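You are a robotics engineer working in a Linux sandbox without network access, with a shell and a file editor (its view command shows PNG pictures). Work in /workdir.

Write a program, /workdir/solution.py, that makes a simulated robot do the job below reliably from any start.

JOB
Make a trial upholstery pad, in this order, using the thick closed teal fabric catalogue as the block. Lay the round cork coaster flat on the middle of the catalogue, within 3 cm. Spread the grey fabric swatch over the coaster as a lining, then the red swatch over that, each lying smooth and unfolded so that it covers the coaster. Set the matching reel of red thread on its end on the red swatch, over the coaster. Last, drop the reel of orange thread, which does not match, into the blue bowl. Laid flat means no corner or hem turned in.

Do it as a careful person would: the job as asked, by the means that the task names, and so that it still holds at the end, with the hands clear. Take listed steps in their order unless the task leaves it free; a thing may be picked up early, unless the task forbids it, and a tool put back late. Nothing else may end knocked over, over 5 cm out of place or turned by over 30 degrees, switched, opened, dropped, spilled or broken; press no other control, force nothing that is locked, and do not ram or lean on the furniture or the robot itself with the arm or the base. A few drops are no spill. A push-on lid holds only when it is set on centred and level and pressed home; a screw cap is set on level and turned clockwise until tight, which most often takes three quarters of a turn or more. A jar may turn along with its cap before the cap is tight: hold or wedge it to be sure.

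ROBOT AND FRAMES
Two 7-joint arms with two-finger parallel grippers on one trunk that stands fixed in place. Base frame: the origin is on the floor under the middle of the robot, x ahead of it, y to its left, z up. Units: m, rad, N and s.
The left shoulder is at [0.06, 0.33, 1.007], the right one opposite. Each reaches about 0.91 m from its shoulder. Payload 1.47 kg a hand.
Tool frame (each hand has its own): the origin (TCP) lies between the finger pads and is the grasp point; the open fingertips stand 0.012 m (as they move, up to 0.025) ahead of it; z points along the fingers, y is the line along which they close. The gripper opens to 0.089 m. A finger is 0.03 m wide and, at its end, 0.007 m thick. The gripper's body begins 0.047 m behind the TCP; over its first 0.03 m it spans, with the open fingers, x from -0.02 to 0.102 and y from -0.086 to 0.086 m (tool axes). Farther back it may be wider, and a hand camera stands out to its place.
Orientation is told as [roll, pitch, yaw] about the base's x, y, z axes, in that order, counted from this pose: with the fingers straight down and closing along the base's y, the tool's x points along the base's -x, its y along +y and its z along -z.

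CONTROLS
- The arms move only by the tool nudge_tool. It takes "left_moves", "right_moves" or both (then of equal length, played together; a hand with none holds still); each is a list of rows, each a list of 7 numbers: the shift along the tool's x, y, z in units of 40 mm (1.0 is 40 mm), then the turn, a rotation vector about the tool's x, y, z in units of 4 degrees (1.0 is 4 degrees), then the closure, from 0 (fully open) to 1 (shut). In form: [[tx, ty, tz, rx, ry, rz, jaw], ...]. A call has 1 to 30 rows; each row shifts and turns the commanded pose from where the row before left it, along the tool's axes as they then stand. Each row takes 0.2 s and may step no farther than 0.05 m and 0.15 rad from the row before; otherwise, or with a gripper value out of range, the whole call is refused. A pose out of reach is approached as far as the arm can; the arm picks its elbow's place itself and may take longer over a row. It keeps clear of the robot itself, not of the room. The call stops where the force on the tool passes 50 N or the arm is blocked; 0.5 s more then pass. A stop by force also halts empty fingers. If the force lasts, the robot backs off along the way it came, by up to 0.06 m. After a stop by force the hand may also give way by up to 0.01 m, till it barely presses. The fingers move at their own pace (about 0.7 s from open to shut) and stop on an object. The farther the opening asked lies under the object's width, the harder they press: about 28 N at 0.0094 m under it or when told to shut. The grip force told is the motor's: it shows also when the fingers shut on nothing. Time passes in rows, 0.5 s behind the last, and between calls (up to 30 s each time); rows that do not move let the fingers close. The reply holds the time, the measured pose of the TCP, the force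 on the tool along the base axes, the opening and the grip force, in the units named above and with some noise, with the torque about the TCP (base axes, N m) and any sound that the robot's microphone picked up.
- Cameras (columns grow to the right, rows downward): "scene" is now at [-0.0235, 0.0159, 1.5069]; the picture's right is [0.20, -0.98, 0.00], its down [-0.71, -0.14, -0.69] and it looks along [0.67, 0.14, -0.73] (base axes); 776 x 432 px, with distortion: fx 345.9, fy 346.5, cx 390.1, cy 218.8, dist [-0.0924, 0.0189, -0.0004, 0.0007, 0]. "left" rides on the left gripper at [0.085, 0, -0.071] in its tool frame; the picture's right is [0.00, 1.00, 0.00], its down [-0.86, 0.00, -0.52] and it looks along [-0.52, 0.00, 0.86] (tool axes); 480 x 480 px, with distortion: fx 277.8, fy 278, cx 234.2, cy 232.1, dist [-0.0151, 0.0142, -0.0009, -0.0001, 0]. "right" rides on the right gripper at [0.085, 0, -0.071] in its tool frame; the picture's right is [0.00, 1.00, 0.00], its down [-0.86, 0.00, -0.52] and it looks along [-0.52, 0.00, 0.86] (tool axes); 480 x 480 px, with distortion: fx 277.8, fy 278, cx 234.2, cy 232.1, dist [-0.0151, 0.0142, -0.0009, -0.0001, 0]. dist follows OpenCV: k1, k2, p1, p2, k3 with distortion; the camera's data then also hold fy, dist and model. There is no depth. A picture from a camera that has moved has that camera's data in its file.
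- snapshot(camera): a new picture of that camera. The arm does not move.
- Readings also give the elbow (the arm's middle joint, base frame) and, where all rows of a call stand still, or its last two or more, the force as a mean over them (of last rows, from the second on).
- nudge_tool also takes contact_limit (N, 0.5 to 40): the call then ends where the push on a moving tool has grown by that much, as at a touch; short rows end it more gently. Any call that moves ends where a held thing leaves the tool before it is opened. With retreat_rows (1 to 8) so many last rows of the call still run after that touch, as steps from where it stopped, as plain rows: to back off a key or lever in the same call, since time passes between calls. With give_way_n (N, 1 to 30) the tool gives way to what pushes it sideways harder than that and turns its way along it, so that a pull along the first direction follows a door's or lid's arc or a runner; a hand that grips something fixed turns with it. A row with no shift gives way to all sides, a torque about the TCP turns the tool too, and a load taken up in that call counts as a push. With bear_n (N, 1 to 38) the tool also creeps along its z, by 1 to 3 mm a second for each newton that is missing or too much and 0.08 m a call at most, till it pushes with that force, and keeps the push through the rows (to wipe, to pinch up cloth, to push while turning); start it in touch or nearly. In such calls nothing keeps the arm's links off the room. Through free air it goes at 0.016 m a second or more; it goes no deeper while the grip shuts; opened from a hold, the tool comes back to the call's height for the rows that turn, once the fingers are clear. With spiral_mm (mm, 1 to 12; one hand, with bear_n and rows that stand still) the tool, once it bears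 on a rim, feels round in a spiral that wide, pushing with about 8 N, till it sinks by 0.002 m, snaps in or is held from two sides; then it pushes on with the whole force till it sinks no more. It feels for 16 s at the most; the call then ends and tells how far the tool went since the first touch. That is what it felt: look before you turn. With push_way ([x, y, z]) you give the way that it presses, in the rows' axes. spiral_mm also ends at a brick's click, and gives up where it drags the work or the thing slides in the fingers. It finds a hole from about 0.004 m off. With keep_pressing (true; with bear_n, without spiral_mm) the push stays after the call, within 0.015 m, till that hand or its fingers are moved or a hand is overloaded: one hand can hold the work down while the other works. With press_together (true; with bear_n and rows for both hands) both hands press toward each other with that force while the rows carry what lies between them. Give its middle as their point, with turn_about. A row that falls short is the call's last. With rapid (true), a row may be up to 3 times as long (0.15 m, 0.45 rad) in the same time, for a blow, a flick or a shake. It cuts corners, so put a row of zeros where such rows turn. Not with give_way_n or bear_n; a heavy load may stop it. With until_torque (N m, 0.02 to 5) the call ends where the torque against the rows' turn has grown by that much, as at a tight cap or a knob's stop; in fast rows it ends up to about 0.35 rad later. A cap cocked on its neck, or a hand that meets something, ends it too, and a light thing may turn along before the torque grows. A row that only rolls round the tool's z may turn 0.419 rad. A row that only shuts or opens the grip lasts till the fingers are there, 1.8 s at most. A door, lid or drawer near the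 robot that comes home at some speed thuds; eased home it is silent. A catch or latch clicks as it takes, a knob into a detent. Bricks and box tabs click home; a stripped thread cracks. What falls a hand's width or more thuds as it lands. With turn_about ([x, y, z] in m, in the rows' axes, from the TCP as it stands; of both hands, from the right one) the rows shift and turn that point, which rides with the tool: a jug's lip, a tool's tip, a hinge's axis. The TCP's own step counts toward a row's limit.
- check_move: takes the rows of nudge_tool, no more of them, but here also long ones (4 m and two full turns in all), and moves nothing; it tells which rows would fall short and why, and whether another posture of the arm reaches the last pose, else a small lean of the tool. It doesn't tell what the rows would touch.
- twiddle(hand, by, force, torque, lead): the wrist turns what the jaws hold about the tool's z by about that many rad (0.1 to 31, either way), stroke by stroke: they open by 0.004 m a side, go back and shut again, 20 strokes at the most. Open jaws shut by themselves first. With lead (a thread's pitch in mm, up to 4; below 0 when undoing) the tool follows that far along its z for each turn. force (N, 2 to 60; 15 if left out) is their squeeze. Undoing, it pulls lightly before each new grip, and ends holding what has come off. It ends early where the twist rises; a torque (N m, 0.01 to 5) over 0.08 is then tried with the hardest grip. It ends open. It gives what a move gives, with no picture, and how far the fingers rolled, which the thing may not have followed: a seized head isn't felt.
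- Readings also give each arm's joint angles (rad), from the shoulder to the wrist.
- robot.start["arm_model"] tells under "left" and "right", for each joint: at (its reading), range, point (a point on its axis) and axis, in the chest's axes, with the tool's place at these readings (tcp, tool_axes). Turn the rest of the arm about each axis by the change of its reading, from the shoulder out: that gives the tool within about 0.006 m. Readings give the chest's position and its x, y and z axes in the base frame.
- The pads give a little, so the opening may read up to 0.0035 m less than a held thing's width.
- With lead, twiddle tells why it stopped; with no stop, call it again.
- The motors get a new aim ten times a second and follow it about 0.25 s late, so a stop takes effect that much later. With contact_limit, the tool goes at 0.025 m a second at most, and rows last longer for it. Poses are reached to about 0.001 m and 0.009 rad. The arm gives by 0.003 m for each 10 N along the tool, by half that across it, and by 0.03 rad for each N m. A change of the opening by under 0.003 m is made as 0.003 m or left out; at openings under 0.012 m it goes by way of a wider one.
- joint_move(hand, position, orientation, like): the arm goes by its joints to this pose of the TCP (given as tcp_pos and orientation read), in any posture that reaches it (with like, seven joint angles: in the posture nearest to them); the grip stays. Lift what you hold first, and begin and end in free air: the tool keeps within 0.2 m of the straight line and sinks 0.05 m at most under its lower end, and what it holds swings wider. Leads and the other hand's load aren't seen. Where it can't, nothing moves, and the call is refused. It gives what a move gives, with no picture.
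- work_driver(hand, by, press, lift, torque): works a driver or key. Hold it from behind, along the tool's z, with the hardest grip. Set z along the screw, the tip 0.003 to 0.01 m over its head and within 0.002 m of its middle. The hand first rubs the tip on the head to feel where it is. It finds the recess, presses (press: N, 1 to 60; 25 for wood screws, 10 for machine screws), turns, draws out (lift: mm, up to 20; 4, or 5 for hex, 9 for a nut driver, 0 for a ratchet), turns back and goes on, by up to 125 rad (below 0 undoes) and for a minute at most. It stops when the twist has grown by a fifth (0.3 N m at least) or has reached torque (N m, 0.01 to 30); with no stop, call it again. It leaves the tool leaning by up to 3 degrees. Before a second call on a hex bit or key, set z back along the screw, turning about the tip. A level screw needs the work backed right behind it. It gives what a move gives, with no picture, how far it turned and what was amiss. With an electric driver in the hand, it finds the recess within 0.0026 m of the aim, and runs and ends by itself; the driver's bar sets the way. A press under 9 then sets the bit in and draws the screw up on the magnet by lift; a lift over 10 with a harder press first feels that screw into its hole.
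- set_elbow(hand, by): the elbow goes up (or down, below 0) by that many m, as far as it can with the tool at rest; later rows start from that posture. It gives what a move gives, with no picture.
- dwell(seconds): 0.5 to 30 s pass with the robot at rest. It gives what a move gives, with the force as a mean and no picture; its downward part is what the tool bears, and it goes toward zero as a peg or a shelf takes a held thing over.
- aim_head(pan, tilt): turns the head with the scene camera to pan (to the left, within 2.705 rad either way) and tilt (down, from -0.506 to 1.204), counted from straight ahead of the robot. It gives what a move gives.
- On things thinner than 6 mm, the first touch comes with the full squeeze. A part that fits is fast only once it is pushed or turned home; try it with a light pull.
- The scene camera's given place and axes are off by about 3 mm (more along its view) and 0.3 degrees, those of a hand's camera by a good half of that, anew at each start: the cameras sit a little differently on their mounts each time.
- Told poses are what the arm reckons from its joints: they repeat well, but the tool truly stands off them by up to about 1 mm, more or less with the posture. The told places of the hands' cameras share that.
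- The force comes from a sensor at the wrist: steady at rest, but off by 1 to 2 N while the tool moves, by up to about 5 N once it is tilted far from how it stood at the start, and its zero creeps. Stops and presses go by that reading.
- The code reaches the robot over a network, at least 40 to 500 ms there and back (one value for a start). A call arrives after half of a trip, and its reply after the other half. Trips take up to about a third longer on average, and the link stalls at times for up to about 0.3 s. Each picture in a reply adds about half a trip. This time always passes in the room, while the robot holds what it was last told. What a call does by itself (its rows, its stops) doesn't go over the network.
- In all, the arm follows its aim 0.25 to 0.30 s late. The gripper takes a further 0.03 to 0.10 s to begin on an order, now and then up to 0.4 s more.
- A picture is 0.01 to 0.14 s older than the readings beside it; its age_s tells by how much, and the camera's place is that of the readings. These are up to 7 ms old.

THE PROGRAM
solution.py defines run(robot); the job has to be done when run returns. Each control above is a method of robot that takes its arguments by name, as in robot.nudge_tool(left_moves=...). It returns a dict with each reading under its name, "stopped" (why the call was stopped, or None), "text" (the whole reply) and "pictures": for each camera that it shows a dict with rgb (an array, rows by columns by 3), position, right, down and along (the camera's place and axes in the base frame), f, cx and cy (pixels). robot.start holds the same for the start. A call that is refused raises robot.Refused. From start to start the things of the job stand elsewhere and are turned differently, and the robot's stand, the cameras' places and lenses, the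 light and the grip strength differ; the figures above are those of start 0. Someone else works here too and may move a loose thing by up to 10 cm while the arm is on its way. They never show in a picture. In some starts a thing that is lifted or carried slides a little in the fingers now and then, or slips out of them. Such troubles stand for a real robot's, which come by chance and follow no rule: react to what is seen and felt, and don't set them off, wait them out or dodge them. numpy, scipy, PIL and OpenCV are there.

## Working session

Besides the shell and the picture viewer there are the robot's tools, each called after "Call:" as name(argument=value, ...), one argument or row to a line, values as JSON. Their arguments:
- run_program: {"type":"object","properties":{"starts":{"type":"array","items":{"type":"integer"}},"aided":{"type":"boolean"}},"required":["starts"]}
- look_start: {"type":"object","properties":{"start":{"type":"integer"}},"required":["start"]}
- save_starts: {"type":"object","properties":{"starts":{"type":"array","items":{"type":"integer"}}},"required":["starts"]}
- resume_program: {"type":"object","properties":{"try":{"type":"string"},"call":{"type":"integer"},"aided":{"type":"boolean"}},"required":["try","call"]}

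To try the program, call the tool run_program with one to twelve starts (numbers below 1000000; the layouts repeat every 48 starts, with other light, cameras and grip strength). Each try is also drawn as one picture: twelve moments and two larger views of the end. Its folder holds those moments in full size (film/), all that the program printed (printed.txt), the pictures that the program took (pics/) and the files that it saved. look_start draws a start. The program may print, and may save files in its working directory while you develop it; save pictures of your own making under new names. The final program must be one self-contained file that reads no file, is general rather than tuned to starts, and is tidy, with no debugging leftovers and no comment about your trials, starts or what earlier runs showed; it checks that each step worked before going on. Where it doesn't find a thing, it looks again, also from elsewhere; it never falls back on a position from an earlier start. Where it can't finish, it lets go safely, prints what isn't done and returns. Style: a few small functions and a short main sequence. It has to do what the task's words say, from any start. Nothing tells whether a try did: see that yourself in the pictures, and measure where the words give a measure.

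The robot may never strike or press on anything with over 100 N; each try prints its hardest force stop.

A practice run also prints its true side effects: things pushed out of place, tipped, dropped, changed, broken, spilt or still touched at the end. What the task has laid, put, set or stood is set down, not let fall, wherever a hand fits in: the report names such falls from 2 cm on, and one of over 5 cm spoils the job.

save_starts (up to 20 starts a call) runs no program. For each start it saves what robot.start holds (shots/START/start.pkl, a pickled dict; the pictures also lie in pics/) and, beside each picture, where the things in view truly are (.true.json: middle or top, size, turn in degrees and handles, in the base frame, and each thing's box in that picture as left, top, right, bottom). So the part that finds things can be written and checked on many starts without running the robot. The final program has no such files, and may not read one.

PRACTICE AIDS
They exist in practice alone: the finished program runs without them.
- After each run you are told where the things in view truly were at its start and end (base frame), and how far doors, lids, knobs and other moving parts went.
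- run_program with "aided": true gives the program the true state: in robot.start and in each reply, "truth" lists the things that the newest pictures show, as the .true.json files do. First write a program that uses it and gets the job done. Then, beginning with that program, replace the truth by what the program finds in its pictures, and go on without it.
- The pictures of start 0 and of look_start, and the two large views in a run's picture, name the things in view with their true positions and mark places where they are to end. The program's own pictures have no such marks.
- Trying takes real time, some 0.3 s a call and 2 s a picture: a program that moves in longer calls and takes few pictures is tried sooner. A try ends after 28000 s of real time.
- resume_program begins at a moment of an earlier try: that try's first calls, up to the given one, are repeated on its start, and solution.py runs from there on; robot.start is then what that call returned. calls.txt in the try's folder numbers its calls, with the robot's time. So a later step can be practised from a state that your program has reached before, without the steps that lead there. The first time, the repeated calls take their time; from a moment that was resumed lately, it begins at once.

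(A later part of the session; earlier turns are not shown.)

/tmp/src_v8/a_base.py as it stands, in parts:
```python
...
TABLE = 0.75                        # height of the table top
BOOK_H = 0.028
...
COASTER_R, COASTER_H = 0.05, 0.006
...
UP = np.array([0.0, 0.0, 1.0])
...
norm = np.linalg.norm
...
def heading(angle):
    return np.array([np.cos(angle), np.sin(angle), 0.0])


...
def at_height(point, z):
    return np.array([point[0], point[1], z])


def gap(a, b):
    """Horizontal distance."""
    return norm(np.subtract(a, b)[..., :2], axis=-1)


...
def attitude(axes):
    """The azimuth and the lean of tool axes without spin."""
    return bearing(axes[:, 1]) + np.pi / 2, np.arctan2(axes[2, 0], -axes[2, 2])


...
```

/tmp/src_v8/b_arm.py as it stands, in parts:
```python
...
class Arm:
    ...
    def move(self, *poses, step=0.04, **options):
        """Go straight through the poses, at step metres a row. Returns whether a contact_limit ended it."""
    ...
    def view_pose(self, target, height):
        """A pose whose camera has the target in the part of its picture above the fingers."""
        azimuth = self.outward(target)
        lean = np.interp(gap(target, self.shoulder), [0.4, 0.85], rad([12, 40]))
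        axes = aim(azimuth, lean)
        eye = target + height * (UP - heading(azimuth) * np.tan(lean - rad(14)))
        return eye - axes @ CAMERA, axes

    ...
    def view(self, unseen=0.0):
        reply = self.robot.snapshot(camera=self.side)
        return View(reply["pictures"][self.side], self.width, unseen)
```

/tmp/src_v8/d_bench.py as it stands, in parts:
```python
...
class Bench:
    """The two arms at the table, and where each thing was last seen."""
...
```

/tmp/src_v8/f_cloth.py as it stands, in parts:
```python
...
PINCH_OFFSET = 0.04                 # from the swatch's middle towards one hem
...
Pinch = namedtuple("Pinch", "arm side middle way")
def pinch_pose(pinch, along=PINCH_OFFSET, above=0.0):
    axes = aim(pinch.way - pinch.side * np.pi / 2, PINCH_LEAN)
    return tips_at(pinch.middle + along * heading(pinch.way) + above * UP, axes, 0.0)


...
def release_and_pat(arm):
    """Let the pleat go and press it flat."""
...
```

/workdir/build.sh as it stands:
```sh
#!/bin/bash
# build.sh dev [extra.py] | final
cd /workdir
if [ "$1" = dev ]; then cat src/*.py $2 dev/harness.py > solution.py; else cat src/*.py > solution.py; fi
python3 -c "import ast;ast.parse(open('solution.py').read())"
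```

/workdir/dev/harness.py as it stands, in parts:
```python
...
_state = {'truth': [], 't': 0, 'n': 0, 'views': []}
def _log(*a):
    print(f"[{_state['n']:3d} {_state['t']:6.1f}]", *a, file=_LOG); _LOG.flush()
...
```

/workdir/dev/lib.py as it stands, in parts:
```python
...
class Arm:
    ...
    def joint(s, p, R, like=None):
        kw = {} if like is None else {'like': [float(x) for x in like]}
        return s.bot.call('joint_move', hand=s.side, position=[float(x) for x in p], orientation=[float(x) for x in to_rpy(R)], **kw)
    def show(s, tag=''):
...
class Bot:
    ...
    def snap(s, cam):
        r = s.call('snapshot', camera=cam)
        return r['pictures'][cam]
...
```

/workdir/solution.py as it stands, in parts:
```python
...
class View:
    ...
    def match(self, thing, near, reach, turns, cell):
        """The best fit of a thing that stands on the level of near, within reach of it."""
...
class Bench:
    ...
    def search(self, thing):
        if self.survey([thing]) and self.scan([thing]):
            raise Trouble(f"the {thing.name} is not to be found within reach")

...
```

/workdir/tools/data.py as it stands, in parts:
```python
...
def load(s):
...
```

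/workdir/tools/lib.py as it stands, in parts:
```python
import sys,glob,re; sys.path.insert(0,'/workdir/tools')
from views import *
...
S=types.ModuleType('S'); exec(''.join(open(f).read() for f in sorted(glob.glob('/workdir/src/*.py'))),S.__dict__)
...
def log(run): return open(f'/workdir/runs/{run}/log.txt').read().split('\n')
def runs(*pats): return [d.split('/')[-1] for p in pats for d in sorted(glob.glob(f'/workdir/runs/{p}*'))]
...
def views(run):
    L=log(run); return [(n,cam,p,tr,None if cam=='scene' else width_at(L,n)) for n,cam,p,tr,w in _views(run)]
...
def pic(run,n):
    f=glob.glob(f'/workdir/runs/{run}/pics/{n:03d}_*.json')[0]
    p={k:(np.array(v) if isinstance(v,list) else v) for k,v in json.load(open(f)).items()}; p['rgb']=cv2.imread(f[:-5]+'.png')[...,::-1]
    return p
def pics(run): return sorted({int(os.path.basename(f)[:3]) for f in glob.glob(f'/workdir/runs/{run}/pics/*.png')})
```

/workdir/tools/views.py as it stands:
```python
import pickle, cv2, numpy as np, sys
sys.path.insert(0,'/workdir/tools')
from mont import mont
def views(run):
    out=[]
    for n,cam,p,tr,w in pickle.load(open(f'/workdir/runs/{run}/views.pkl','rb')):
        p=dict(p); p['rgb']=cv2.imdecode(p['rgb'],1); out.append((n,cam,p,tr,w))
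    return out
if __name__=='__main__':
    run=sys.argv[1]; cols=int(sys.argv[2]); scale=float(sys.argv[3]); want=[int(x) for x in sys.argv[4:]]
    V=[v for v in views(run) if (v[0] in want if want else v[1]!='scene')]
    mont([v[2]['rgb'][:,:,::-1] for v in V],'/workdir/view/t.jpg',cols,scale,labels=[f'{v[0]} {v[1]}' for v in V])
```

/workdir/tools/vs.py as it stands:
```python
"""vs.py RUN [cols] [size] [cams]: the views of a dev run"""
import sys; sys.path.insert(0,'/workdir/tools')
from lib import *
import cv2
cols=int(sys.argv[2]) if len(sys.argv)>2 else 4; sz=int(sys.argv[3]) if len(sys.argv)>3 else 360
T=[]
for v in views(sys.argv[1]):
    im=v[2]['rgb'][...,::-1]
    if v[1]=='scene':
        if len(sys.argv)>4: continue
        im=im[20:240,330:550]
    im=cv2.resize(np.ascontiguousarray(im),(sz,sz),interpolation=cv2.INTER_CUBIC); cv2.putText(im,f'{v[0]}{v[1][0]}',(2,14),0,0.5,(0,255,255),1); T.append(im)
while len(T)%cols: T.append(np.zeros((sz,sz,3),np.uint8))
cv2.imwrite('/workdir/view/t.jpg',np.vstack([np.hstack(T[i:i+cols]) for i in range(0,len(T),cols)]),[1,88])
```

Call:
resume_program(
  try="055_start227",
  call=98,
  aided=true,
)

```text
start 227: the program ran to its end; ended at 204 s after 14 calls; force stops 0; side effects: swatch is still touched; picture: runs/058_start227/film.png
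truly, at the start (base frame, m): coaster middle [0.652, 0.364, 0.753], turned -45.0 degrees; fabric catalogue middle [0.617, -0.039, 0.764], turned -88.0 degrees; fabric swatch middle [0.796, 0.089, 0.751], its own corners [[0.729, 0.153, 0.751], [0.733, 0.024, 0.751], [0.862, 0.026, 0.751], [0.858, 0.155, 0.751]], 100% lying open; coaster top [0.652, 0.364, 0.756], turned -45.0 degrees; fabric swatch middle [0.796, -0.071, 0.751], its own corners [[0.734, -0.003, 0.752], [0.728, -0.132, 0.751], [0.857, -0.139, 0.751], [0.863, -0.01, 0.751]], 100% lying open; thread spool middle [0.509, -0.239, 0.771], turned -77.0 degrees; thread spool middle [0.687, -0.186, 0.771], turned -9.0 degrees; slop bowl middle [0.574, -0.454, 0.793], turned -9.0 degrees; fabric catalogue cover middle [0.621, -0.039, 0.776], turned to -0.0 degrees (shut 0.0, open 178.0)
truly, at the end (base frame, m): fabric catalogue middle [0.617, -0.039, 0.764], turned -88.0 degrees; fabric swatch middle [0.615, -0.039, 0.783], its own corners [[0.557, 0.031, 0.779], [0.546, -0.098, 0.779], [0.675, -0.108, 0.779], [0.681, 0.021, 0.779]], 100% lying open; coaster top [0.62, -0.042, 0.784], turned -10.0 degrees; fabric swatch middle [0.804, -0.054, 0.867], its own corners [[0.773, -0.021, 0.802], [0.742, -0.058, 0.882], [0.852, -0.091, 0.911], [0.857, -0.063, 0.808]], 27% lying open; thread spool middle [0.509, -0.239, 0.771], turned -77.0 degrees; thread spool middle [0.687, -0.186, 0.771], turned -9.0 degrees; slop bowl middle [0.574, -0.454, 0.793], turned -9.0 degrees; lid middle [0.94, -0.1, 0.839], turned -90.0 degrees; button jar middle [0.94, -0.1, 0.796], turned -90.0 degrees; spare sofa leg middle [0.8, -0.26, 0.879], turned -86.0 degrees; fabric catalogue cover middle [0.621, -0.039, 0.776],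 turned to -0.0 degrees (shut 0.0, open 178.0); spare corner block middle [0.8, -0.26, 0.769], turned -86.0 degrees; scrubbing brush middle [0.94, 0.103, 0.792], turned -94.0 degrees; dial middle [1.05, -0.02, 0.798], turned to 0.0 degrees (shut 0.0, open 355.0); upholstery button middle [0.98, -0.2, 0.758], turned -90.0 degrees; upholstery button middle [0.93, -0.25, 0.758], turned -90.0 degrees
truly, parts that move: fabric catalogue cover turns from 0 (shut) to 178 (open) degrees: -0 at the start, -0 to -0 on the way, -0 at the end; sewing drawer slides from 0 (shut) to 320 (open) mm: 0 at the start, 0 to 0 on the way, 0 at the end; dial turns from 0 (shut) to 355 (open) degrees: 0 at the start, 0 to 0 on the way, 0 at the end
```

```bash
cd /workdir && grep -v "^left\|^chest" runs/058_start227/log.txt | cut -c1-260 | head -50;  python3 tools/vs.py 058_start227 4 300
```

```text
[  0    0.0] t: 194.5
right_tcp_pos: [0.7954, -0.1094, 0.7792]
right_orientation: [0.007, 0.623, 3.105]
right_contact_force: [0.3, 0.3, 7.7]
right_mean force: [-0.17, -0.05, 7.87]
right_ft_torque: [-0.09, 0.04, -0.01]
right_width: 0.0024
right_gripper_force: 6.7
right_joint angles: [0.567, 1.011, -0.344, 1.375, -0.005, 0.225, 0.508]
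right_elbow: [0.301, -0.1969, 1.121]
right joints allow a turn about the tool's z of: [3.142, -4.189]
head pan, tilt: [-0.143, 0.848]
[  2    0.0] {'centre': [0.798, -0.079, 0.756], 'own_corners': [[0.733, -0.017, 0.752], [0.757, -0.128, 0.794], [0.843, -0.146, 0.767], [0.862, -0.022, 0.751]], 'lies_open': 0.84, 'top_z': 0.794}
[  3  197.1]   nudge r [ 0.795 -0.101  0.801] w 0.0024 F [0.2 0.4 0.6] q [ 0.6  1.  -0.3  1.4 -0.   0.3  0.5] el 1.13  
[  5  197.1] {'centre': [0.797, -0.074, 0.765], 'own_corners': [[0.733, -0.012, 0.752], [0.75, -0.118, 0.81], [0.843, -0.138, 0.785], [0.862, -0.021, 0.751]], 'lies_open': 0.8, 'top_z': 0.81}
[  6  199.0]   nudge r [ 0.797 -0.09   0.839] w 0.0024 F [0.5 0.3 0.7] q [ 0.6  0.9 -0.3  1.3 -0.   0.4  0.5] el 1.14  
[  8  199.0] {'centre': [0.797, -0.071, 0.79], 'own_corners': [[0.731, -0.025, 0.751], [0.747, -0.104, 0.843], [0.848, -0.124, 0.822], [0.86, -0.029, 0.751]], 'lies_open': 0.63, 'top_z': 0.843}
[  9  201.1]   nudge r [ 0.799 -0.074  0.884] w 0.0024 F [0.5 0.4 0.3] q [ 0.6  0.9 -0.3  1.3 -0.   0.5  0.5] el 1.16  
[ 11  201.1] {'centre': [0.803, -0.068, 0.822], 'own_corners': [[0.767, -0.035, 0.758], [0.741, -0.074, 0.838], [0.853, -0.105, 0.864], [0.856, -0.068, 0.763]], 'lies_open': 0.27, 'top_z': 0.867}
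[ 12  203.2]   nudge r [ 0.8   -0.059  0.928] w 0.0024 F [0.3 0.4 0.5] q [ 0.6  0.9 -0.4  1.2 -0.   0.6  0.5] el 1.16  
[ 14  203.2] {'centre': [0.804, -0.055, 0.867], 'own_corners': [[0.768, -0.024, 0.802], [0.741, -0.059, 0.884], [0.853, -0.09, 0.911], [0.857, -0.061, 0.809]], 'lies_open': 0.27, 'top_z': 0.913}
```

View /workdir/view/t.jpg

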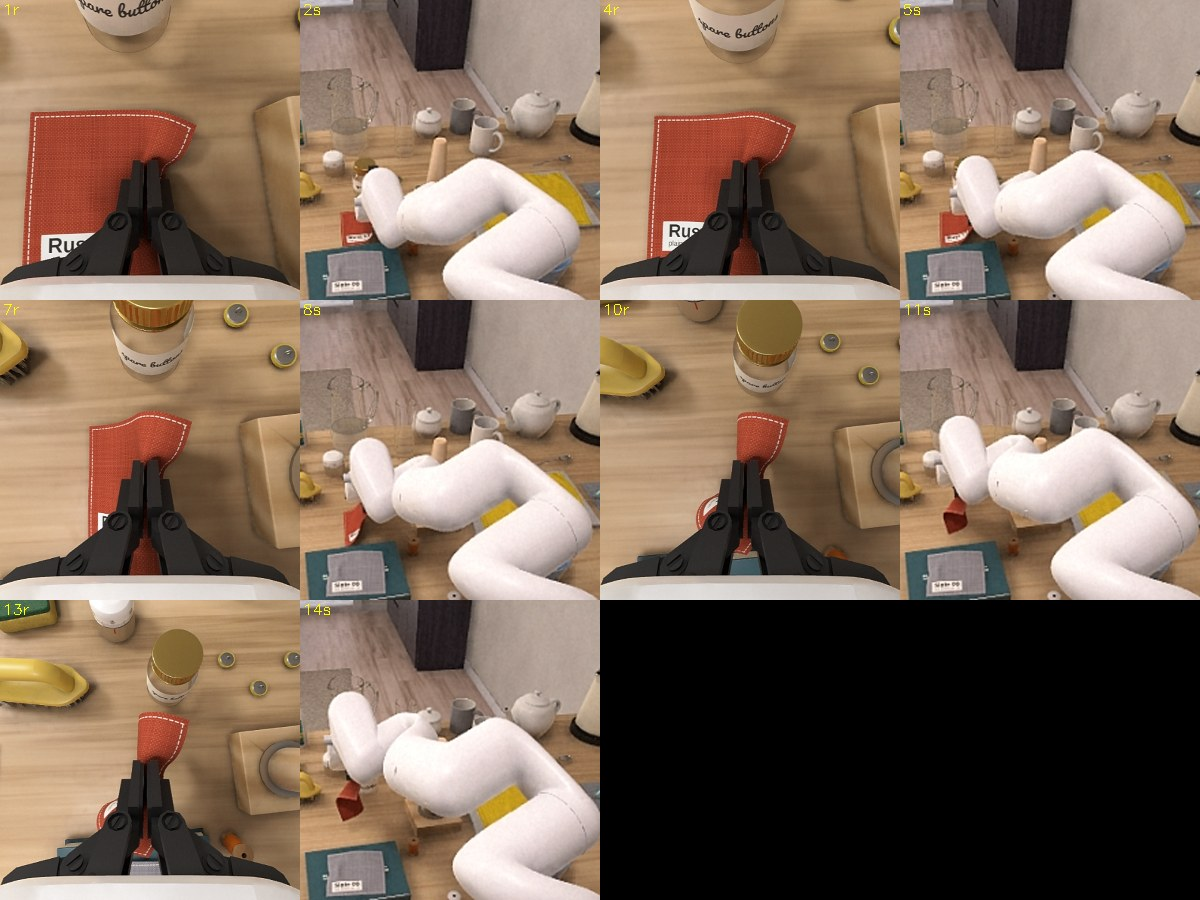

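```bash
cd /workdir && cat > tools/pinches.py <<'E'
"""pinches.py NNN...: for unaided runs, the pinch call's duration and the hanging picture"""
import sys; sys.path.insert(0,'/workdir/tools')
from lib import *
out=[]
for r in runs(*sys.argv[1:]):
    C=[l.split() for l in open(f'/workdir/runs/{r}/calls.txt')]
    sn=[i for i,c in enumerate(C) if c[3]=='snapshot']
    P=[n for n in pics(r) if n>0]
    if len(P)!=len(sn): print(r,'mismatch',len(P),len(sn)); continue
    for k,(i,n) in enumerate(zip(sn,P)):
        p=pic(r,n)
        if p['rgb'].shape[1]!=480: continue
        if abs(p['position'][2]-0.885)<0.004 and k+2<len(P):
            q=pic(r,P[k+1]); q2=pic(r,P[k+2])
            if abs(q['position'][2]-1.07)<0.012:
                d=float(C[i+1][1])-float(C[i][1])
                out.append((r,n,d,q['rgb'],q2['rgb'],i-sn[k-1]))
print(' '.join(f'{o[0][-3:]}#{o[1]}:{o[2]:.1f}({o[5]})' for o in out))
T=[]
for o in out:
    im=np.ascontiguousarray(o[3][150:450,130:340,::-1]); im=cv2.resize(im,(126,180),interpolation=cv2.INTER_AREA); cv2.putText(im,f'{o[0][-3:]} {o[1]} {o[2]:.1f}',(1,11),0,0.4,(0,255,255),1); T.append(im)
while len(T)%11: T.append(T[0]*0)
cv2.imwrite('/workdir/view/t.jpg',np.vstack([np.hstack(T[i:i+11]) for i in range(0,len(T),11)]),[1,90])
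E
python3 tools/pinches.py 054 055; python3 - <<'E'
import json
for n in (122,127): print(json.load(open(f'/workdir/runs/055_start227/pics/{n}_right.json'))['position'])
E
```

```text
204#76:7.6(8) 204#121:7.6(8) 205#74:8.0(6) 205#110:4.0(6) 206#90:7.7(6) 206#131:7.8(10) 207#80:3.8(6) 207#145:3.6(6) 207#225:4.0(6) 208#89:7.6(6) 208#124:3.7(4) 209#84:7.7(4) 209#126:7.7(8) 210#81:7.7(10) 210#123:7.7(6) 211#92:7.6(8) 211#134:7.6(6) 212#72:7.7(6) 212#117:3.8(6) 213#106:3.6(6) 213#147:3.6(6) 213#204:3.6(6) 214#94:8.1(6) 214#131:8.0(4) 215#74:3.8(6) 215#111:7.8(4) 216#110:7.8(8) 216#146:3.6(8) 217#105:7.5(6) 217#138:2.9(6) 218#76:4.0(8) 218#123:7.9(8) 219#71:3.8(4) 219#117:3.7(8) 220#73:3.8(8) 220#113:3.6(4) 221#79:7.6(10) 221#124:7.6(8) 222#74:3.6(6) 222#116:3.6(8) 223#84:3.6(6) 223#126:7.6(6) 224#94:7.7(10) 224#131:3.4(6) 225#97:8.1(8) 225#137:4.1(4) 226#76:7.6(8) 227#77:7.7(8) 227#122:7.8(10) 227#155:3.9(4) 227#222:7.8(4)
[0.8236, -0.1085, 0.8861]
[0.644, 0.0248, 1.0688]
```

View /workdir/view/t.jpg

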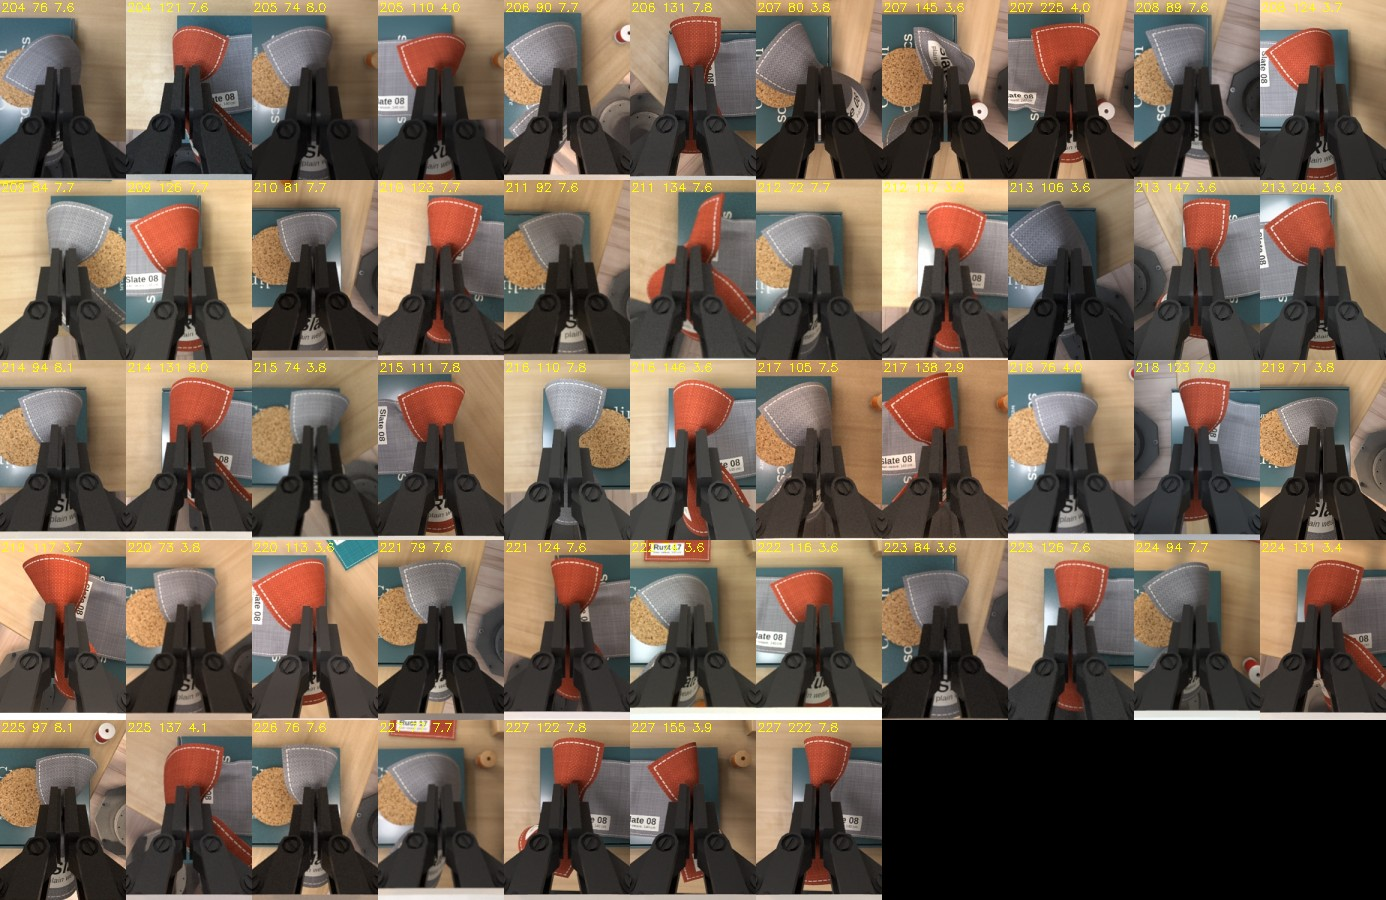

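```bash
cd /workdir && ls runs | sed 's/_start.*//' | uniq -c | tail -32 | tr '\n' ';'; echo; for r in 030 035 040 045 050 053; do f=$(ls -d runs/${r}_* | head -1); echo $f $(grep -h "^PINCH_\(OP\|OF\|L\|F\)" $f/solution.py | cut -c1-28 | tr '\n' ' '); done; cat > tools/hang.py <<'E'
import sys; sys.path.insert(0,'/workdir/tools')
from lib import *
import pickle
out=[]
for run in runs(*sys.argv[1:]):
    try: L=log(run); V={v[0]:v for v in views(run)}
    except Exception as e: continue
    cur=None; count={}
    for i,l in enumerate(L):
        m=re.match(r'\[\s*(\d+) ',l)
        if not m: continue
        n=int(m[1])
        if '>> persist' in l: thing=l.split('persist')[1].strip()
        if '>> pinch_up' in l:
            count[thing]=count.get(thing,0)+1
            w=re.search(r'nudge (\w) .* w ([\d.]+) F',L[i+1]) if i+1<len(L) else None
            cur=dict(run=run,n=n,thing=thing,k=count[thing],w=float(w[2]) if w else None,arm=w[1] if w else None,before=V.get(n),drapes=[])
        elif cur and 'SEE catalogue' in l and 'hang' not in cur and n in V: cur['hang']=V[n]; out.append(cur)
        elif cur and 'hang' in cur and 'swatch' in l and 'SEE' in l and 'done' not in cur:
            cur['drapes'].append(float(re.search(r'swatch ([\d.]+)',l)[1]))
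        elif cur and ('>> release' in l or '>> put_back' in l or 'RAISED' in l): cur['done']=l.split()[-1]
pickle.dump(out,open('/tmp/hang.pkl','wb')); print(len(out))
E
python3 tools/hang.py 03 04 050 051 052 053
```

```text
      1 022;      6 023;      1 024;      4 025;      1 026;      5 027;      4 028;     10 029;      1 030;      1 031;      1 032;      1 033;      1 034;      1 035;     10 036;      8 037;      1 038;      1 039;      1 040;     12 041;     12 043;     12 048;     12 049;     12 050;      6 051;      1 052;     10 053;     12 054;     12 055;      1 056;      1 057;      1 058;
runs/030_start38 PINCH_OPENING = 0.027 PINCH_OFFSET = 0.04 PINCH_LEAN = rad(35)
runs/035_start38 PINCH_OPENING = 0.027 PINCH_OFFSET = 0.04 PINCH_LEAN = rad(35) PINCH_FORCE = 8.0
runs/040_start22 PINCH_OPENING = 0.027 PINCH_OFFSET = 0.04 PINCH_LEAN = rad(35) PINCH_FORCE = 8.0

runs/050_start144 PINCH_OPENING = 0.027 PINCH_OFFSET = 0.04 PINCH_LEAN = rad(35) PINCH_FORCE = 8.0
runs/053_start101 PINCH_OPENING = 0.027 PINCH_OFFSET = 0.04 PINCH_LEAN = rad(35) PINCH_FORCE = 8.0
261ls: cannot access 'runs/045_*': No such file or directory
grep: /solution.py: No such file or directory
```

```bash
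cd /workdir && python3 tools/hang.py 02 03 04 050 051 052 053 && cat > tools/hang2.py <<'E'
import sys; sys.path.insert(0,'/workdir/tools')
from lib import *
import pickle
H=pickle.load(open('/tmp/hang.pkl','rb'))
rows=[]
def frame(p):
    r,d,a=[np.array(p[k]) for k in ('right','down','along')]
    z=-0.52*d+0.86*a; z/=np.linalg.norm(z); y=r; x=np.cross(y,z); ax=np.array([x,y,z]).T
    pos=np.array(p['position'])-ax@S.CAMERA
    az,lean=S.attitude(ax); return pos+ax@[-0.015,0,0.0244],az,np.degrees(y[2])
for h in H:
    if h['k']!=1 or not h['before']: continue
    tips,az,_=frame(h['hang'][2])
    ts=[t for t in h['hang'][3] if t['name']=='fabric swatch' and t['centre'][2]>0.82]
    t0,az0,roll=frame(h['before'][2])
    tb=[t for t in h['before'][3] if t['name']=='fabric swatch']
    if not ts or not tb: continue
    tb=min(tb,key=lambda t:S.gap(t['centre'],t0))
    F0=np.array([S.heading(az0),S.heading(az0+np.pi/2),S.UP]); c0=(np.array(tb['own_corners'])-t0)@F0.T
    side=np.sign(c0[:,1].mean())      # free hem lies at side*left
    c0[:,1]*=side
    F=np.array([S.heading(az),side*S.heading(az+np.pi/2),S.UP]); c=(np.array(ts[0]['own_corners'])-tips)@F.T
    idx=[np.argmax(c0[:,0]*a+c0[:,1]*b) for a,b in ((-1,1),(1,1),(-1,-1),(1,-1))]  # free near, free far, hem near, hem far
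    c=c[idx]*1000; c0=c0[idx]*1000
    rows.append(dict(h=h,c=c,c0=c0,chord=np.linalg.norm(c[0]-c[1]),side=side,roll=roll*side,idx=idx))
rows.sort(key=lambda r:r['chord'])
pickle.dump(rows,open('/tmp/hang2.pkl','wb'))
print(len(rows),np.percentile([r['chord'] for r in rows],[0,2,5,10,25,50,75,100]))
np.set_printoptions(precision=0)
for r in rows[:24]+rows[100:106]:
    h=r['h']; print(h['run'],h['thing'][:4],h['arm'],int(r['side']),r['idx'][0],'w',h['w'],'ch',round(r['chord']),*r['c'],'at',r['c0'].mean(0)[:2],'roll %.1f'%r['roll'],h['drapes'],h.get('done'))
E
python3 tools/hang2.py
```

```text
388
196 [ 58.284  74.456  88.249  95.987 109.372 123.035 128.02  129.63 ]
048_start128 grey l -1 1 w 0.0029 ch 58 [ -13.   20. -109.] [ 43.  30. -97.] [-45. -27. -36.] [ 52. -12. -26.] at [-0. 40.] roll 0.5 [0.54] release_and_pat
029_start38 grey l -1 1 w 0.0012 ch 63 [  32.   48. -109.] [ 63.  -6. -98.] [-50. -22. -37.] [-10. -52.  -1.] at [-1. 39.] roll 0.3 [0.62, 0.61, 0.61] release_and_pat
020_start14 red  r -1 1 w 0.0273 ch 64 [-27.  50.   5.] [ 36.  46. -11.] [-71.   1. -88.] [  51.  -12. -102.] at [134.   1.] roll 0.1 [0.62, 0.63] release_and_pat
048_start127 grey l -1 1 w 0.0051 ch 73 [   4.   32. -116.] [  64.   -6. -100.] [-41. -44. -23.] [ 18. -56.   9.] at [-1. 40.] roll 0.3 [0.85, 0.79] release_and_pat
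048_start133 grey l -1 1 w 0.0019 ch 75 [ -21.   19. -110.] [ 49.  36. -91.] [-53. -26.  -1.] [ 32. -48.   2.] at [-1. 42.] roll 0.4 [0.74] release_and_pat
050_start146 red  r 1 0 w 0.0043 ch 83 [-33.  51. -92.] [  24.   -7. -107.] [-61.   1. -16.] [ 54. -28. -13.] at [ 0. 38.] roll 1.0 [0.45] release_and_pat
027_start25 grey l -1 1 w 0.002 ch 83 [  10.   55. -107.] [ 56. -14. -97.] [-40. -33. -33.] [  2. -54.   8.] at [-1. 42.] roll 0.1 [0.79, 0.75] release_and_pat
036_start22 grey l -1 1 w 0.0032 ch 84 [ -22.   31. -121.] [  51.   -9. -117.] [-50. -34. -14.] [  7. -60.  -8.] at [ 1. 40.] roll 0.8 [0.73, 0.78] release_and_pat
049_start128 grey l -1 1 w 0.0024 ch 85 [  19.   58. -104.] [ 56. -18. -98.] [-44. -25. -37.] [-10. -54.   3.] at [-1. 40.] roll 0.5 [0.61, 0.59] release_and_pat
028_start34 grey l -1 1 w 0.0035 ch 88 [  -8.   58. -103.] [ 43. -13. -99.] [-49. -31. -20.] [  9. -52.  16.] at [-2. 41.] roll 0.0 [] tool')
043_start112 grey l -1 1 w 0.0019 ch 88 [-56.  16. -94.] [ 30.  33. -98.] [-61. -28.  -3.] [ 48. -16. -29.] at [-2. 37.] roll 0.4 [0.52, 0.58] release_and_pat
041_start105 grey l -1 1 w 0.002 ch 89 [ -34.   48. -101.] [  42.    1. -103.] [-29. -52. -21.] [ 17. -54.   7.] at [-2. 39.] roll 0.5 [0.7] release_and_pat
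041_start100 grey r 1 0 w 0.0024 ch 89 [-40.  35. -97.] [  47.   13. -100.] [-57.  -4. -20.] [ 57. -30.   0.] at [-1. 39.] roll 0.8 [0.58, 0.58] release_and_pat
049_start136 red  r 1 0 w 0.0024 ch 89 [-36.  41. -94.] [ 51.  20. -93.] [-53.  -4. -26.] [ 61. -21.   9.] at [ 1. 40.] roll 0.7 [0.45] release_and_pat
020_start7 grey l 1 0 w 0.0264 ch 90 [-52.  38.  10.] [36. 48. -5.] [-80. -19. -77.] [  46.  -11. -103.] at [141.   1.] roll -0.1 [0.65, 0.64] release_and_pat
036_start40 red  r 1 0 w 0.0024 ch 92 [ -31.   33. -100.] [ 58.   8. -93.] [-51. -12. -32.] [ 58. -28.   7.] at [ 0. 39.] roll 0.9 [0.53, 0.52, 0.54] release_and_pat
043_start117 red  r 1 0 w 0.0026 ch 94 [-36.  32. -99.] [ 52.  -2. -96.] [-58.  -4. -20.] [ 56. -28.   7.] at [-2. 40.] roll 0.9 [0.53, 0.51, 0.55] missed')
023_start31 red  r 1 0 w 0.0026 ch 94 [-49.  28. -96.] [ 45.  18. -97.] [-61.  -1. -16.] [ 57. -25.  -3.] at [-3. 39.] roll -0.1 [0.49, 0.51, 0.5] release_and_pat
048_start133 red  r 1 0 w 0.0026 ch 95 [-47.  30. -96.] [  39.   -9. -102.] [-60. -12. -15.] [ 54. -31.   1.] at [-3. 37.] roll 1.2 [0.5] release_and_pat
029_start37 grey l -1 1 w 0.002 ch 96 [ -54.   20. -107.] [  40.    7. -118.] [-44. -40.   1.] [ 11. -57. -11.] at [ 1. 41.] roll -0.2 [0.71, 0.67] release_and_pat
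049_start139 grey l -1 1 w 0.0031 ch 96 [  -9.   36. -109.] [ 66. -20. -89.] [-46. -21. -35.] [ 40. -45.   3.] at [-1. 41.] roll 0.2 [0.81, 0.77] release_and_pat
049_start143 red  r 1 0 w 0.0024 ch 97 [-41.  30. -96.] [ 52.   3. -96.] [-58.  -7. -16.] [ 57. -30.   1.] at [-1. 41.] roll 0.9 [0.55, 0.58] release_and_pat
050_start146 grey l -1 1 w 0.0024 ch 98 [ -63.    4. -103.] [  33.   17. -119.] [-37. -45.   6.] [ 18. -56. -14.] at [ 0. 42.] roll -0.1 [0.71, 0.67] release_and_pat
049_start140 red  r 1 0 w 0.0024 ch 99 [-39.  31. -99.] [ 58.  18. -92.] [-53. -22. -19.] [ 62. -21.   9.] at [ 1. 40.] roll 0.9 [0.66] release_and_pat
049_start134 grey l -1 1 w 0.008 ch 123 [-69.  19. -84.] [ 54.  25. -93.] [-55. -39.  -2.] [ 48. -41. -11.] at [-2. 36.] roll 1.2 [0.69] release_and_pat
049_start138 grey l -1 1 w 0.0017 ch 123 [ -9.  74. -95.] [ 71. -20. -91.] [-53. -13. -35.] [ 16. -56.  -3.] at [-2. 40.] roll 0.9 [0.79, 0.77] release_and_pat
053_start148 coas l -1 1 w 0.0068 ch 124 [-67.   9. -91.] [ 57.  17. -97.] [-47. -44.  -3.] [ 38. -47.  -8.] at [-2. 38.] roll 0.6 [0.68] release_and_pat
029_start40 grey l -1 1 w 0.0019 ch 124 [-48.  47. -92.] [ 67.  -1. -88.] [-31. -49. -23.] [ 20. -52. -17.] at [-1. 40.] roll -0.1 [0.79, 0.79] release_and_pat
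051_start107 coas l -1 1 w 0.0028 ch 124 [ -45.   32. -101.] [ 68. -16. -85.] [-49. -32.  -8.] [ 30. -46.  11.] at [ 1. 41.] roll -0.0 [0.84, 0.82] release_and_pat
043_start120 red  r 1 0 w 0.0025 ch 124 [-63.  11. -94.] [ 61.  20. -91.] [-45. -47.  -2.] [ 53. -31.   1.] at [-3. 39.] roll 1.1 [0.64] release_and_pat
```

```bash
cd /workdir && cat > tools/hang3.py <<'E'
import sys; sys.path.insert(0,'/workdir/tools')
from lib import *
import pickle,collections
rows=pickle.load(open('/tmp/hang2.pkl','rb'))
G=collections.defaultdict(list)
for r in rows:
    h=r['h']
    if h['run'][:3]<'023': continue
    G[(h['thing'][:3].replace('coa','gre'),int(r['side']),int(r['idx'][0]),int(r['idx'][1]))].append(r)
np.set_printoptions(precision=0)
for k,v in sorted(G.items()):
    ch=np.array([r['chord'] for r in v]); sc=np.array([r['h']['drapes'][0] for r in v if r['h']['drapes']])*100
    w=np.array([r['h']['w'] for r in v])*1e4
    print(k,len(v),''.join(sorted(set(r['h']['arm'] for r in v))),'chord',np.percentile(ch,[0,10,50,90]),'score',np.percentile(sc,[0,10,50,90]),'w',np.percentile(w,[0,10,50,90]))
    c=np.array([r['c'] for r in v]); print('      mean',*c.mean(0),' sd',*c.std(0))
E
python3 tools/hang3.py; python3 - <<'E'
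import json,glob,numpy as np
# where the label corner is at the start, relative to the swatch, in saved starts
import pickle
o=[]
for f in sorted(glob.glob('/workdir/shots/*/pics/*scene.true.json'))[:60]:
    T=json.load(open(f)); T=T if isinstance(T,list) else T.get('things',T)
    pan=json.load(open(f.replace('.true','')))['along']; a=np.arctan2(pan[1],pan[0])
    for t in T:
        if t['name']=='fabric swatch':
            c=np.array(t['own_corners']); d=c[0]-c.mean(0); o.append(round(np.degrees((np.arctan2(d[1],d[0])-a)%(2*np.pi))))
print(np.percentile(o,[0,5,50,95,100]))
E
```

```text
('gre', -1, 1, 2) 87 l chord [ 58.  89. 118. 128.] score [46. 62. 71. 81.] w [12. 19. 24. 49.]
      mean [-50.  21. -95.] [ 57.  15. -93.] [-48. -36.  -7.] [ 35. -42.  -5.]  sd [24. 15. 11.] [15. 18. 11.] [11.  9. 13.] [14. 11. 15.]
('gre', 1, 0, 3) 17 lr chord [ 89. 107. 122. 128.] score [58. 58. 64. 67.] w [16. 18. 24. 66.]
      mean [-63.  17. -91.] [ 53.  21. -96.] [-43. -40.  -4.] [ 52. -35.  -3.]  sd [11. 14.  5.] [7. 9. 3.] [10. 14. 11.] [6. 5. 7.]
('gre', 1, 3, 2) 1 l chord [128. 128. 128. 128.] score [65. 65. 65. 65.] w [35. 35. 35. 35.]
      mean [-72.  16. -80.] [ 56.   4. -89.] [-57. -17.  23.] [ 37. -25. -36.]  sd [0. 0. 0.] [0. 0. 0.] [0. 0. 0.] [0. 0. 0.]
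('red', -1, 1, 2) 19 lr chord [107. 114. 129. 129.] score [59. 62. 65. 71.] w [19. 20. 28. 52.]
      mean [-67.  21. -87.] [ 56.  18. -96.] [-48. -39.  -2.] [ 40. -44.  -5.]  sd [11.  8.  8.] [14. 10.  8.] [8. 5. 9.] [ 5.  6. 10.]
('red', 1, 0, 3) 65 lr chord [ 83.  98. 126. 129.] score [44. 51. 62. 64.] w [19. 19. 24. 34.]
      mean [-61.  16. -92.] [ 55.  18. -94.] [-42. -39.  -5.] [ 54. -31.   2.]  sd [13. 16.  7.] [10. 11.  5.] [11. 17. 11.] [4. 4. 6.]
[118. 125. 137. 148. 153.]
```

```bash
cd /workdir && cat > dev/y4.py <<'E'

def _look(robot, arm, note):
    arm.view()
    for t in _state['truth']:
        if t['name'] == 'fabric swatch' and S_gap(t['centre'], arm.pos) < 0.08:
            c = np.array(t['own_corners']); _log('LOOK', note, t['centre'], 'open', t['lies_open'], 'top', t['top_z'], 'sides', np.round(1000 * norm(c - np.roll(c, -1, 0), axis=1)))
S_gap = gap
def _experiment(robot):
    bench = Bench(robot); arm = bench.right; bench.parked = {bench.left}
    arm.opening = 0.0
    az = attitude(arm.axes)[0]; way = az - np.pi / 2
    tips = arm.pos + arm.axes @ [-0.015, 0, 0.0244]
    take = Pinch(arm, -1, at_height(tips + 0.01 * heading(way), TABLE), way)
    _look(robot, arm, 'hang')
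    arm.move(pinch_pose(take, 0.015, 0.075), step=0.01); _look(robot, arm, 'half')
    arm.move(pinch_pose(take, PINCH_OFFSET, 0.006), step=0.01); _look(robot, arm, 'down')
    release_and_pat(arm)
    arm.move(arm.view_pose(take.middle, 0.28)); arm.pos, p = take.middle, arm.pos; _look(robot, arm, 'released'); arm.pos = p
def _verdict(robot): pass
E
./build.sh dev dev/y4.py
```

```text
(no output)
```

Call:
resume_program(
  try="055_start227",
  call=99,
  aided=true,
)

```text
start 227: the program ran to its end; ended at 216 s after 13 calls; force stops 0; side effects: none; picture: runs/059_start227/film.png
truly, at the start (base frame, m): coaster middle [0.652, 0.364, 0.753], turned -45.0 degrees; fabric catalogue middle [0.617, -0.039, 0.764], turned -88.0 degrees; fabric swatch middle [0.796, 0.089, 0.751], its own corners [[0.729, 0.153, 0.751], [0.733, 0.024, 0.751], [0.862, 0.026, 0.751], [0.858, 0.155, 0.751]], 100% lying open; coaster top [0.652, 0.364, 0.756], turned -45.0 degrees; fabric swatch middle [0.796, -0.071, 0.751], its own corners [[0.734, -0.003, 0.752], [0.728, -0.132, 0.751], [0.857, -0.139, 0.751], [0.863, -0.01, 0.751]], 100% lying open; thread spool middle [0.509, -0.239, 0.771], turned -77.0 degrees; thread spool middle [0.687, -0.186, 0.771], turned -9.0 degrees; slop bowl middle [0.574, -0.454, 0.793], turned -9.0 degrees; fabric catalogue cover middle [0.621, -0.039, 0.776], turned to -0.0 degrees (shut 0.0, open 178.0)
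truly, at the end (base frame, m): fabric catalogue middle [0.617, -0.039, 0.764], turned -88.0 degrees; fabric swatch middle [0.615, -0.039, 0.783], its own corners [[0.557, 0.031, 0.779], [0.546, -0.098, 0.779], [0.675, -0.108, 0.779], [0.681, 0.021, 0.779]], 100% lying open; coaster top [0.62, -0.042, 0.784], turned -10.0 degrees; fabric swatch middle [0.79, -0.093, 0.757], its own corners [[0.718, -0.058, 0.751], [0.73, -0.137, 0.751], [0.854, -0.143, 0.751], [0.829, -0.124, 0.751]], 64% lying open; thread spool middle [0.509, -0.239, 0.771], turned -77.0 degrees; thread spool middle [0.687, -0.186, 0.771], turned -9.0 degrees; slop bowl middle [0.574, -0.454, 0.793], turned -9.0 degrees; fabric catalogue cover middle [0.621, -0.039, 0.776], turned to -0.0 degrees (shut 0.0, open 178.0); spare sofa leg middle [0.8, -0.26, 0.879], turned -86.0 degrees; spare corner block middle [0.8, -0.26, 0.769], turned -86.0 degrees; lid middle [0.94, -0.1, 0.839], turned -90.0 degrees; button jar middle [0.94, -0.1, 0.796], turned -90.0 degrees; sewing drawer middle [0.67, 0.047, 0.637], slid to 0.0 (shut 0.0, open 0.32); upholstery button middle [0.93, -0.25, 0.758], turned -90.0 degrees; upholstery button middle [0.98, -0.2, 0.758], turned -90.0 degrees; scrubbing brush middle [0.94, 0.103, 0.792], turned -94.0 degrees
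truly, parts that move: fabric catalogue cover turns from 0 (shut) to 178 (open) degrees: -0 at the start, -0 to -0 on the way, -0 at the end; sewing drawer slides from 0 (shut) to 320 (open) mm: 0 at the start, 0 to 0 on the way, 0 at the end; dial turns from 0 (shut) to 355 (open) degrees: 0 at the start, 0 to 0 on the way, 0 at the end
```

```bash
cd /workdir && grep "LOOK\|Error" runs/059_start227/log.txt | cut -c1-260;  python3 tools/vs.py 059_start227 4 300
```

```text
[  1    0.0] LOOK hang [0.801, -0.057, 0.858] open 0.27 top 0.905 sides [ 92. 118. 106.  94.]
[  3  200.4] LOOK half [0.794, -0.074, 0.801] open 0.35 top 0.838 sides [103. 117.  83. 113.]
[  5  203.1] LOOK down [0.792, -0.096, 0.759] open 0.55 top 0.775 sides [ 95.  90.  28. 129.]
[ 13  215.2] LOOK released [0.79, -0.093, 0.757] open 0.64 top 0.774 sides [ 80. 124.  31. 129.]
```

View /workdir/view/t.jpg

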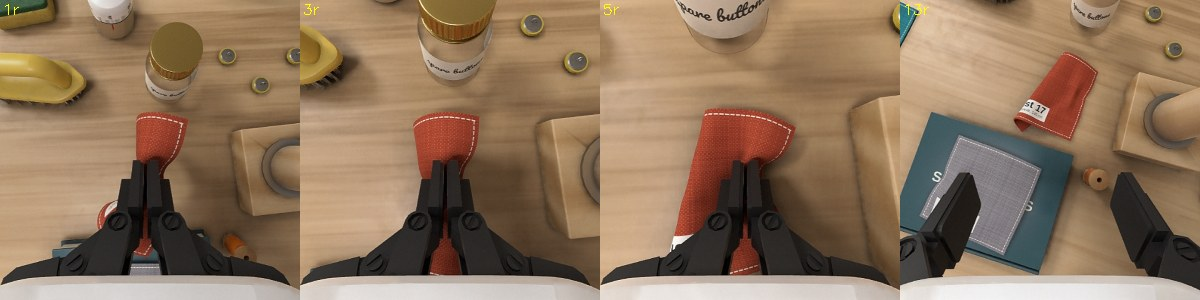

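```bash
cd /workdir && cat > dev/y5.py <<'E'

def _look(robot, arm, note):
    arm.view()
    for t in _state['truth']:
        if t['name'] == 'fabric swatch' and t['centre'][2] > 0.79:
            c = np.array(t['own_corners']); _log('LOOK', note, t['centre'], 'open', t['lies_open'], 'top', t['top_z'], 'sides', np.round(1000 * norm(c - np.roll(c, -1, 0), axis=1)))
def _experiment(robot):
    bench = Bench(robot); arm = bench.right; bench.parked = {bench.left}
    arm.opening = 0.0
    lw = 0.028 - np.pi / 2
    lay = Pinch(arm, -1, at_height(np.array([0.62, -0.077, 0.79]) - 0.037 * heading(lw), TABLE + BOOK_H + COASTER_H), lw)
    pos, axes = pinch_pose(lay, 0, 0.2)
    arm.move((pos, axes), step=0.02); _look(robot, arm, 'hang')
    for name, v in (('roll+', 0.8 * heading(0)), ('roll-', -0.8 * heading(0)), ('lean0', 0.6 * heading(np.pi / 2)), ('lean60', -0.45 * heading(np.pi / 2))):
        arm.move((pos, Rotation.from_rotvec(v).as_matrix() @ axes)); _look(robot, arm, name)
        arm.move((pos, axes)); _look(robot, arm, ' back')
    for name, v in (('side', 0.045 * heading(lw)), ('up', 0.045 * UP), ('fore', 0.045 * heading(0))):
        arm.move(*[(pos + v, axes), (pos - v, axes)] * 3, (pos, axes), step=0.1, rapid=True); robot.dwell(seconds=1); _look(robot, arm, name)
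def _verdict(robot): pass
E
./build.sh dev dev/y5.py
```

```text
(no output)
```

Call:
resume_program(
  try="055_start227",
  call=99,
  aided=true,
)

```text
start 227: the program ran to its end; ended at 234 s after 27 calls; force stops 0; side effects: swatch is still touched; picture: runs/060_start227/film.png
truly, at the start (base frame, m): coaster middle [0.652, 0.364, 0.753], turned -45.0 degrees; fabric catalogue middle [0.617, -0.039, 0.764], turned -88.0 degrees; fabric swatch middle [0.796, 0.089, 0.751], its own corners [[0.729, 0.153, 0.751], [0.733, 0.024, 0.751], [0.862, 0.026, 0.751], [0.858, 0.155, 0.751]], 100% lying open; coaster top [0.652, 0.364, 0.756], turned -45.0 degrees; fabric swatch middle [0.796, -0.071, 0.751], its own corners [[0.734, -0.003, 0.752], [0.728, -0.132, 0.751], [0.857, -0.139, 0.751], [0.863, -0.01, 0.751]], 100% lying open; thread spool middle [0.509, -0.239, 0.771], turned -77.0 degrees; thread spool middle [0.687, -0.186, 0.771], turned -9.0 degrees; slop bowl middle [0.574, -0.454, 0.793], turned -9.0 degrees; fabric catalogue cover middle [0.621, -0.039, 0.776], turned to -0.0 degrees (shut 0.0, open 178.0)
truly, at the end (base frame, m): fabric catalogue middle [0.617, -0.039, 0.764], turned -88.0 degrees; fabric swatch middle [0.615, -0.039, 0.783], its own corners [[0.557, 0.031, 0.779], [0.546, -0.098, 0.779], [0.675, -0.108, 0.779], [0.681, 0.021, 0.779]], 100% lying open; coaster top [0.62, -0.042, 0.784], turned -10.0 degrees; fabric swatch middle [0.624, -0.039, 0.948], its own corners [[0.594, -0.013, 0.881], [0.568, -0.045, 0.951], [0.666, -0.075, 0.983], [0.675, -0.048, 0.891]], 29% lying open; thread spool middle [0.509, -0.239, 0.771], turned -77.0 degrees; thread spool middle [0.687, -0.186, 0.771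], turned -9.0 degrees; slop bowl middle [0.574, -0.454, 0.793], turned -9.0 degrees; fabric catalogue cover middle [0.621, -0.039, 0.776], turned to -0.0 degrees (shut 0.0, open 178.0); spare sofa leg middle [0.8, -0.26, 0.879], turned -86.0 degrees; lid middle [0.94, -0.1, 0.839], turned -90.0 degrees; spare corner block middle [0.8, -0.26, 0.769], turned -86.0 degrees; sewing drawer middle [0.67, 0.047, 0.637], slid to 0.0 (shut 0.0, open 0.32); button jar middle [0.94, -0.1, 0.796], turned -90.0 degrees; scrubbing brush middle [0.94, 0.103, 0.792], turned -94.0 degrees; fabric swatch middle [0.796, 0.249, 0.751], its own corners [[0.736, 0.32, 0.751], [0.726, 0.19, 0.751], [0.855, 0.179, 0.751], [0.865, 0.308, 0.752]], 100% lying open
truly, parts that move: fabric catalogue cover turns from 0 (shut) to 178 (open) degrees: -0 at the start, -0 to -0 on the way, -0 at the end; sewing drawer slides from 0 (shut) to 320 (open) mm: 0 at the start, 0 to 0 on the way, 0 at the end; dial turns from 0 (shut) to 355 (open) degrees: 0 at the start, 0 to 0 on the way, 0 at the end
```

```bash
cd /workdir && grep "LOOK\|Error\|REFUS" runs/060_start227/log.txt | cut -c1-260;  python3 tools/vs.py 060_start227 6 220
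```

```text
[  2  200.6] LOOK hang [0.622, -0.036, 0.95] open 0.27 top 0.997 sides [ 94. 119. 106.  94.]
[  4  203.2] LOOK roll+ [0.621, -0.011, 0.96] open 0.27 top 1.002 sides [ 89. 109.  88. 104.]
[  6  205.8] LOOK  back [0.622, -0.037, 0.951] open 0.28 top 0.998 sides [ 89. 118. 104.  97.]
[  8  208.3] LOOK roll- [0.62, -0.064, 0.955] open 0.32 top 1.0 sides [ 82. 119. 107.  68.]
[ 10  210.9] LOOK  back [0.623, -0.036, 0.949] open 0.27 top 0.995 sides [ 88. 117. 104.  93.]
[ 12  213.1] LOOK lean0 [0.593, -0.035, 0.953] open 0.3 top 1.002 sides [ 95. 117.  94.  72.]
[ 14  215.3] LOOK  back [0.623, -0.036, 0.949] open 0.28 top 0.995 sides [ 86. 117. 102.  90.]
[ 16  217.3] LOOK lean60 [0.645, -0.033, 0.957] open 0.27 top 1.016 sides [ 84. 116. 108. 104.]
[ 18  219.2] LOOK  back [0.622, -0.036, 0.95] open 0.28 top 0.996 sides [ 89. 116. 103.  93.]
[ 21  224.3] LOOK side [0.623, -0.036, 0.949] open 0.28 top 0.996 sides [ 83. 112.  99.  88.]
[ 24  229.4] LOOK up [0.624, -0.04, 0.945] open 0.29 top 0.991 sides [ 82. 112.  96.  85.]
[ 27  233.6] LOOK fore [0.623, -0.037, 0.948] open 0.27 top 0.994 sides [ 79. 109.  98.  89.]
```

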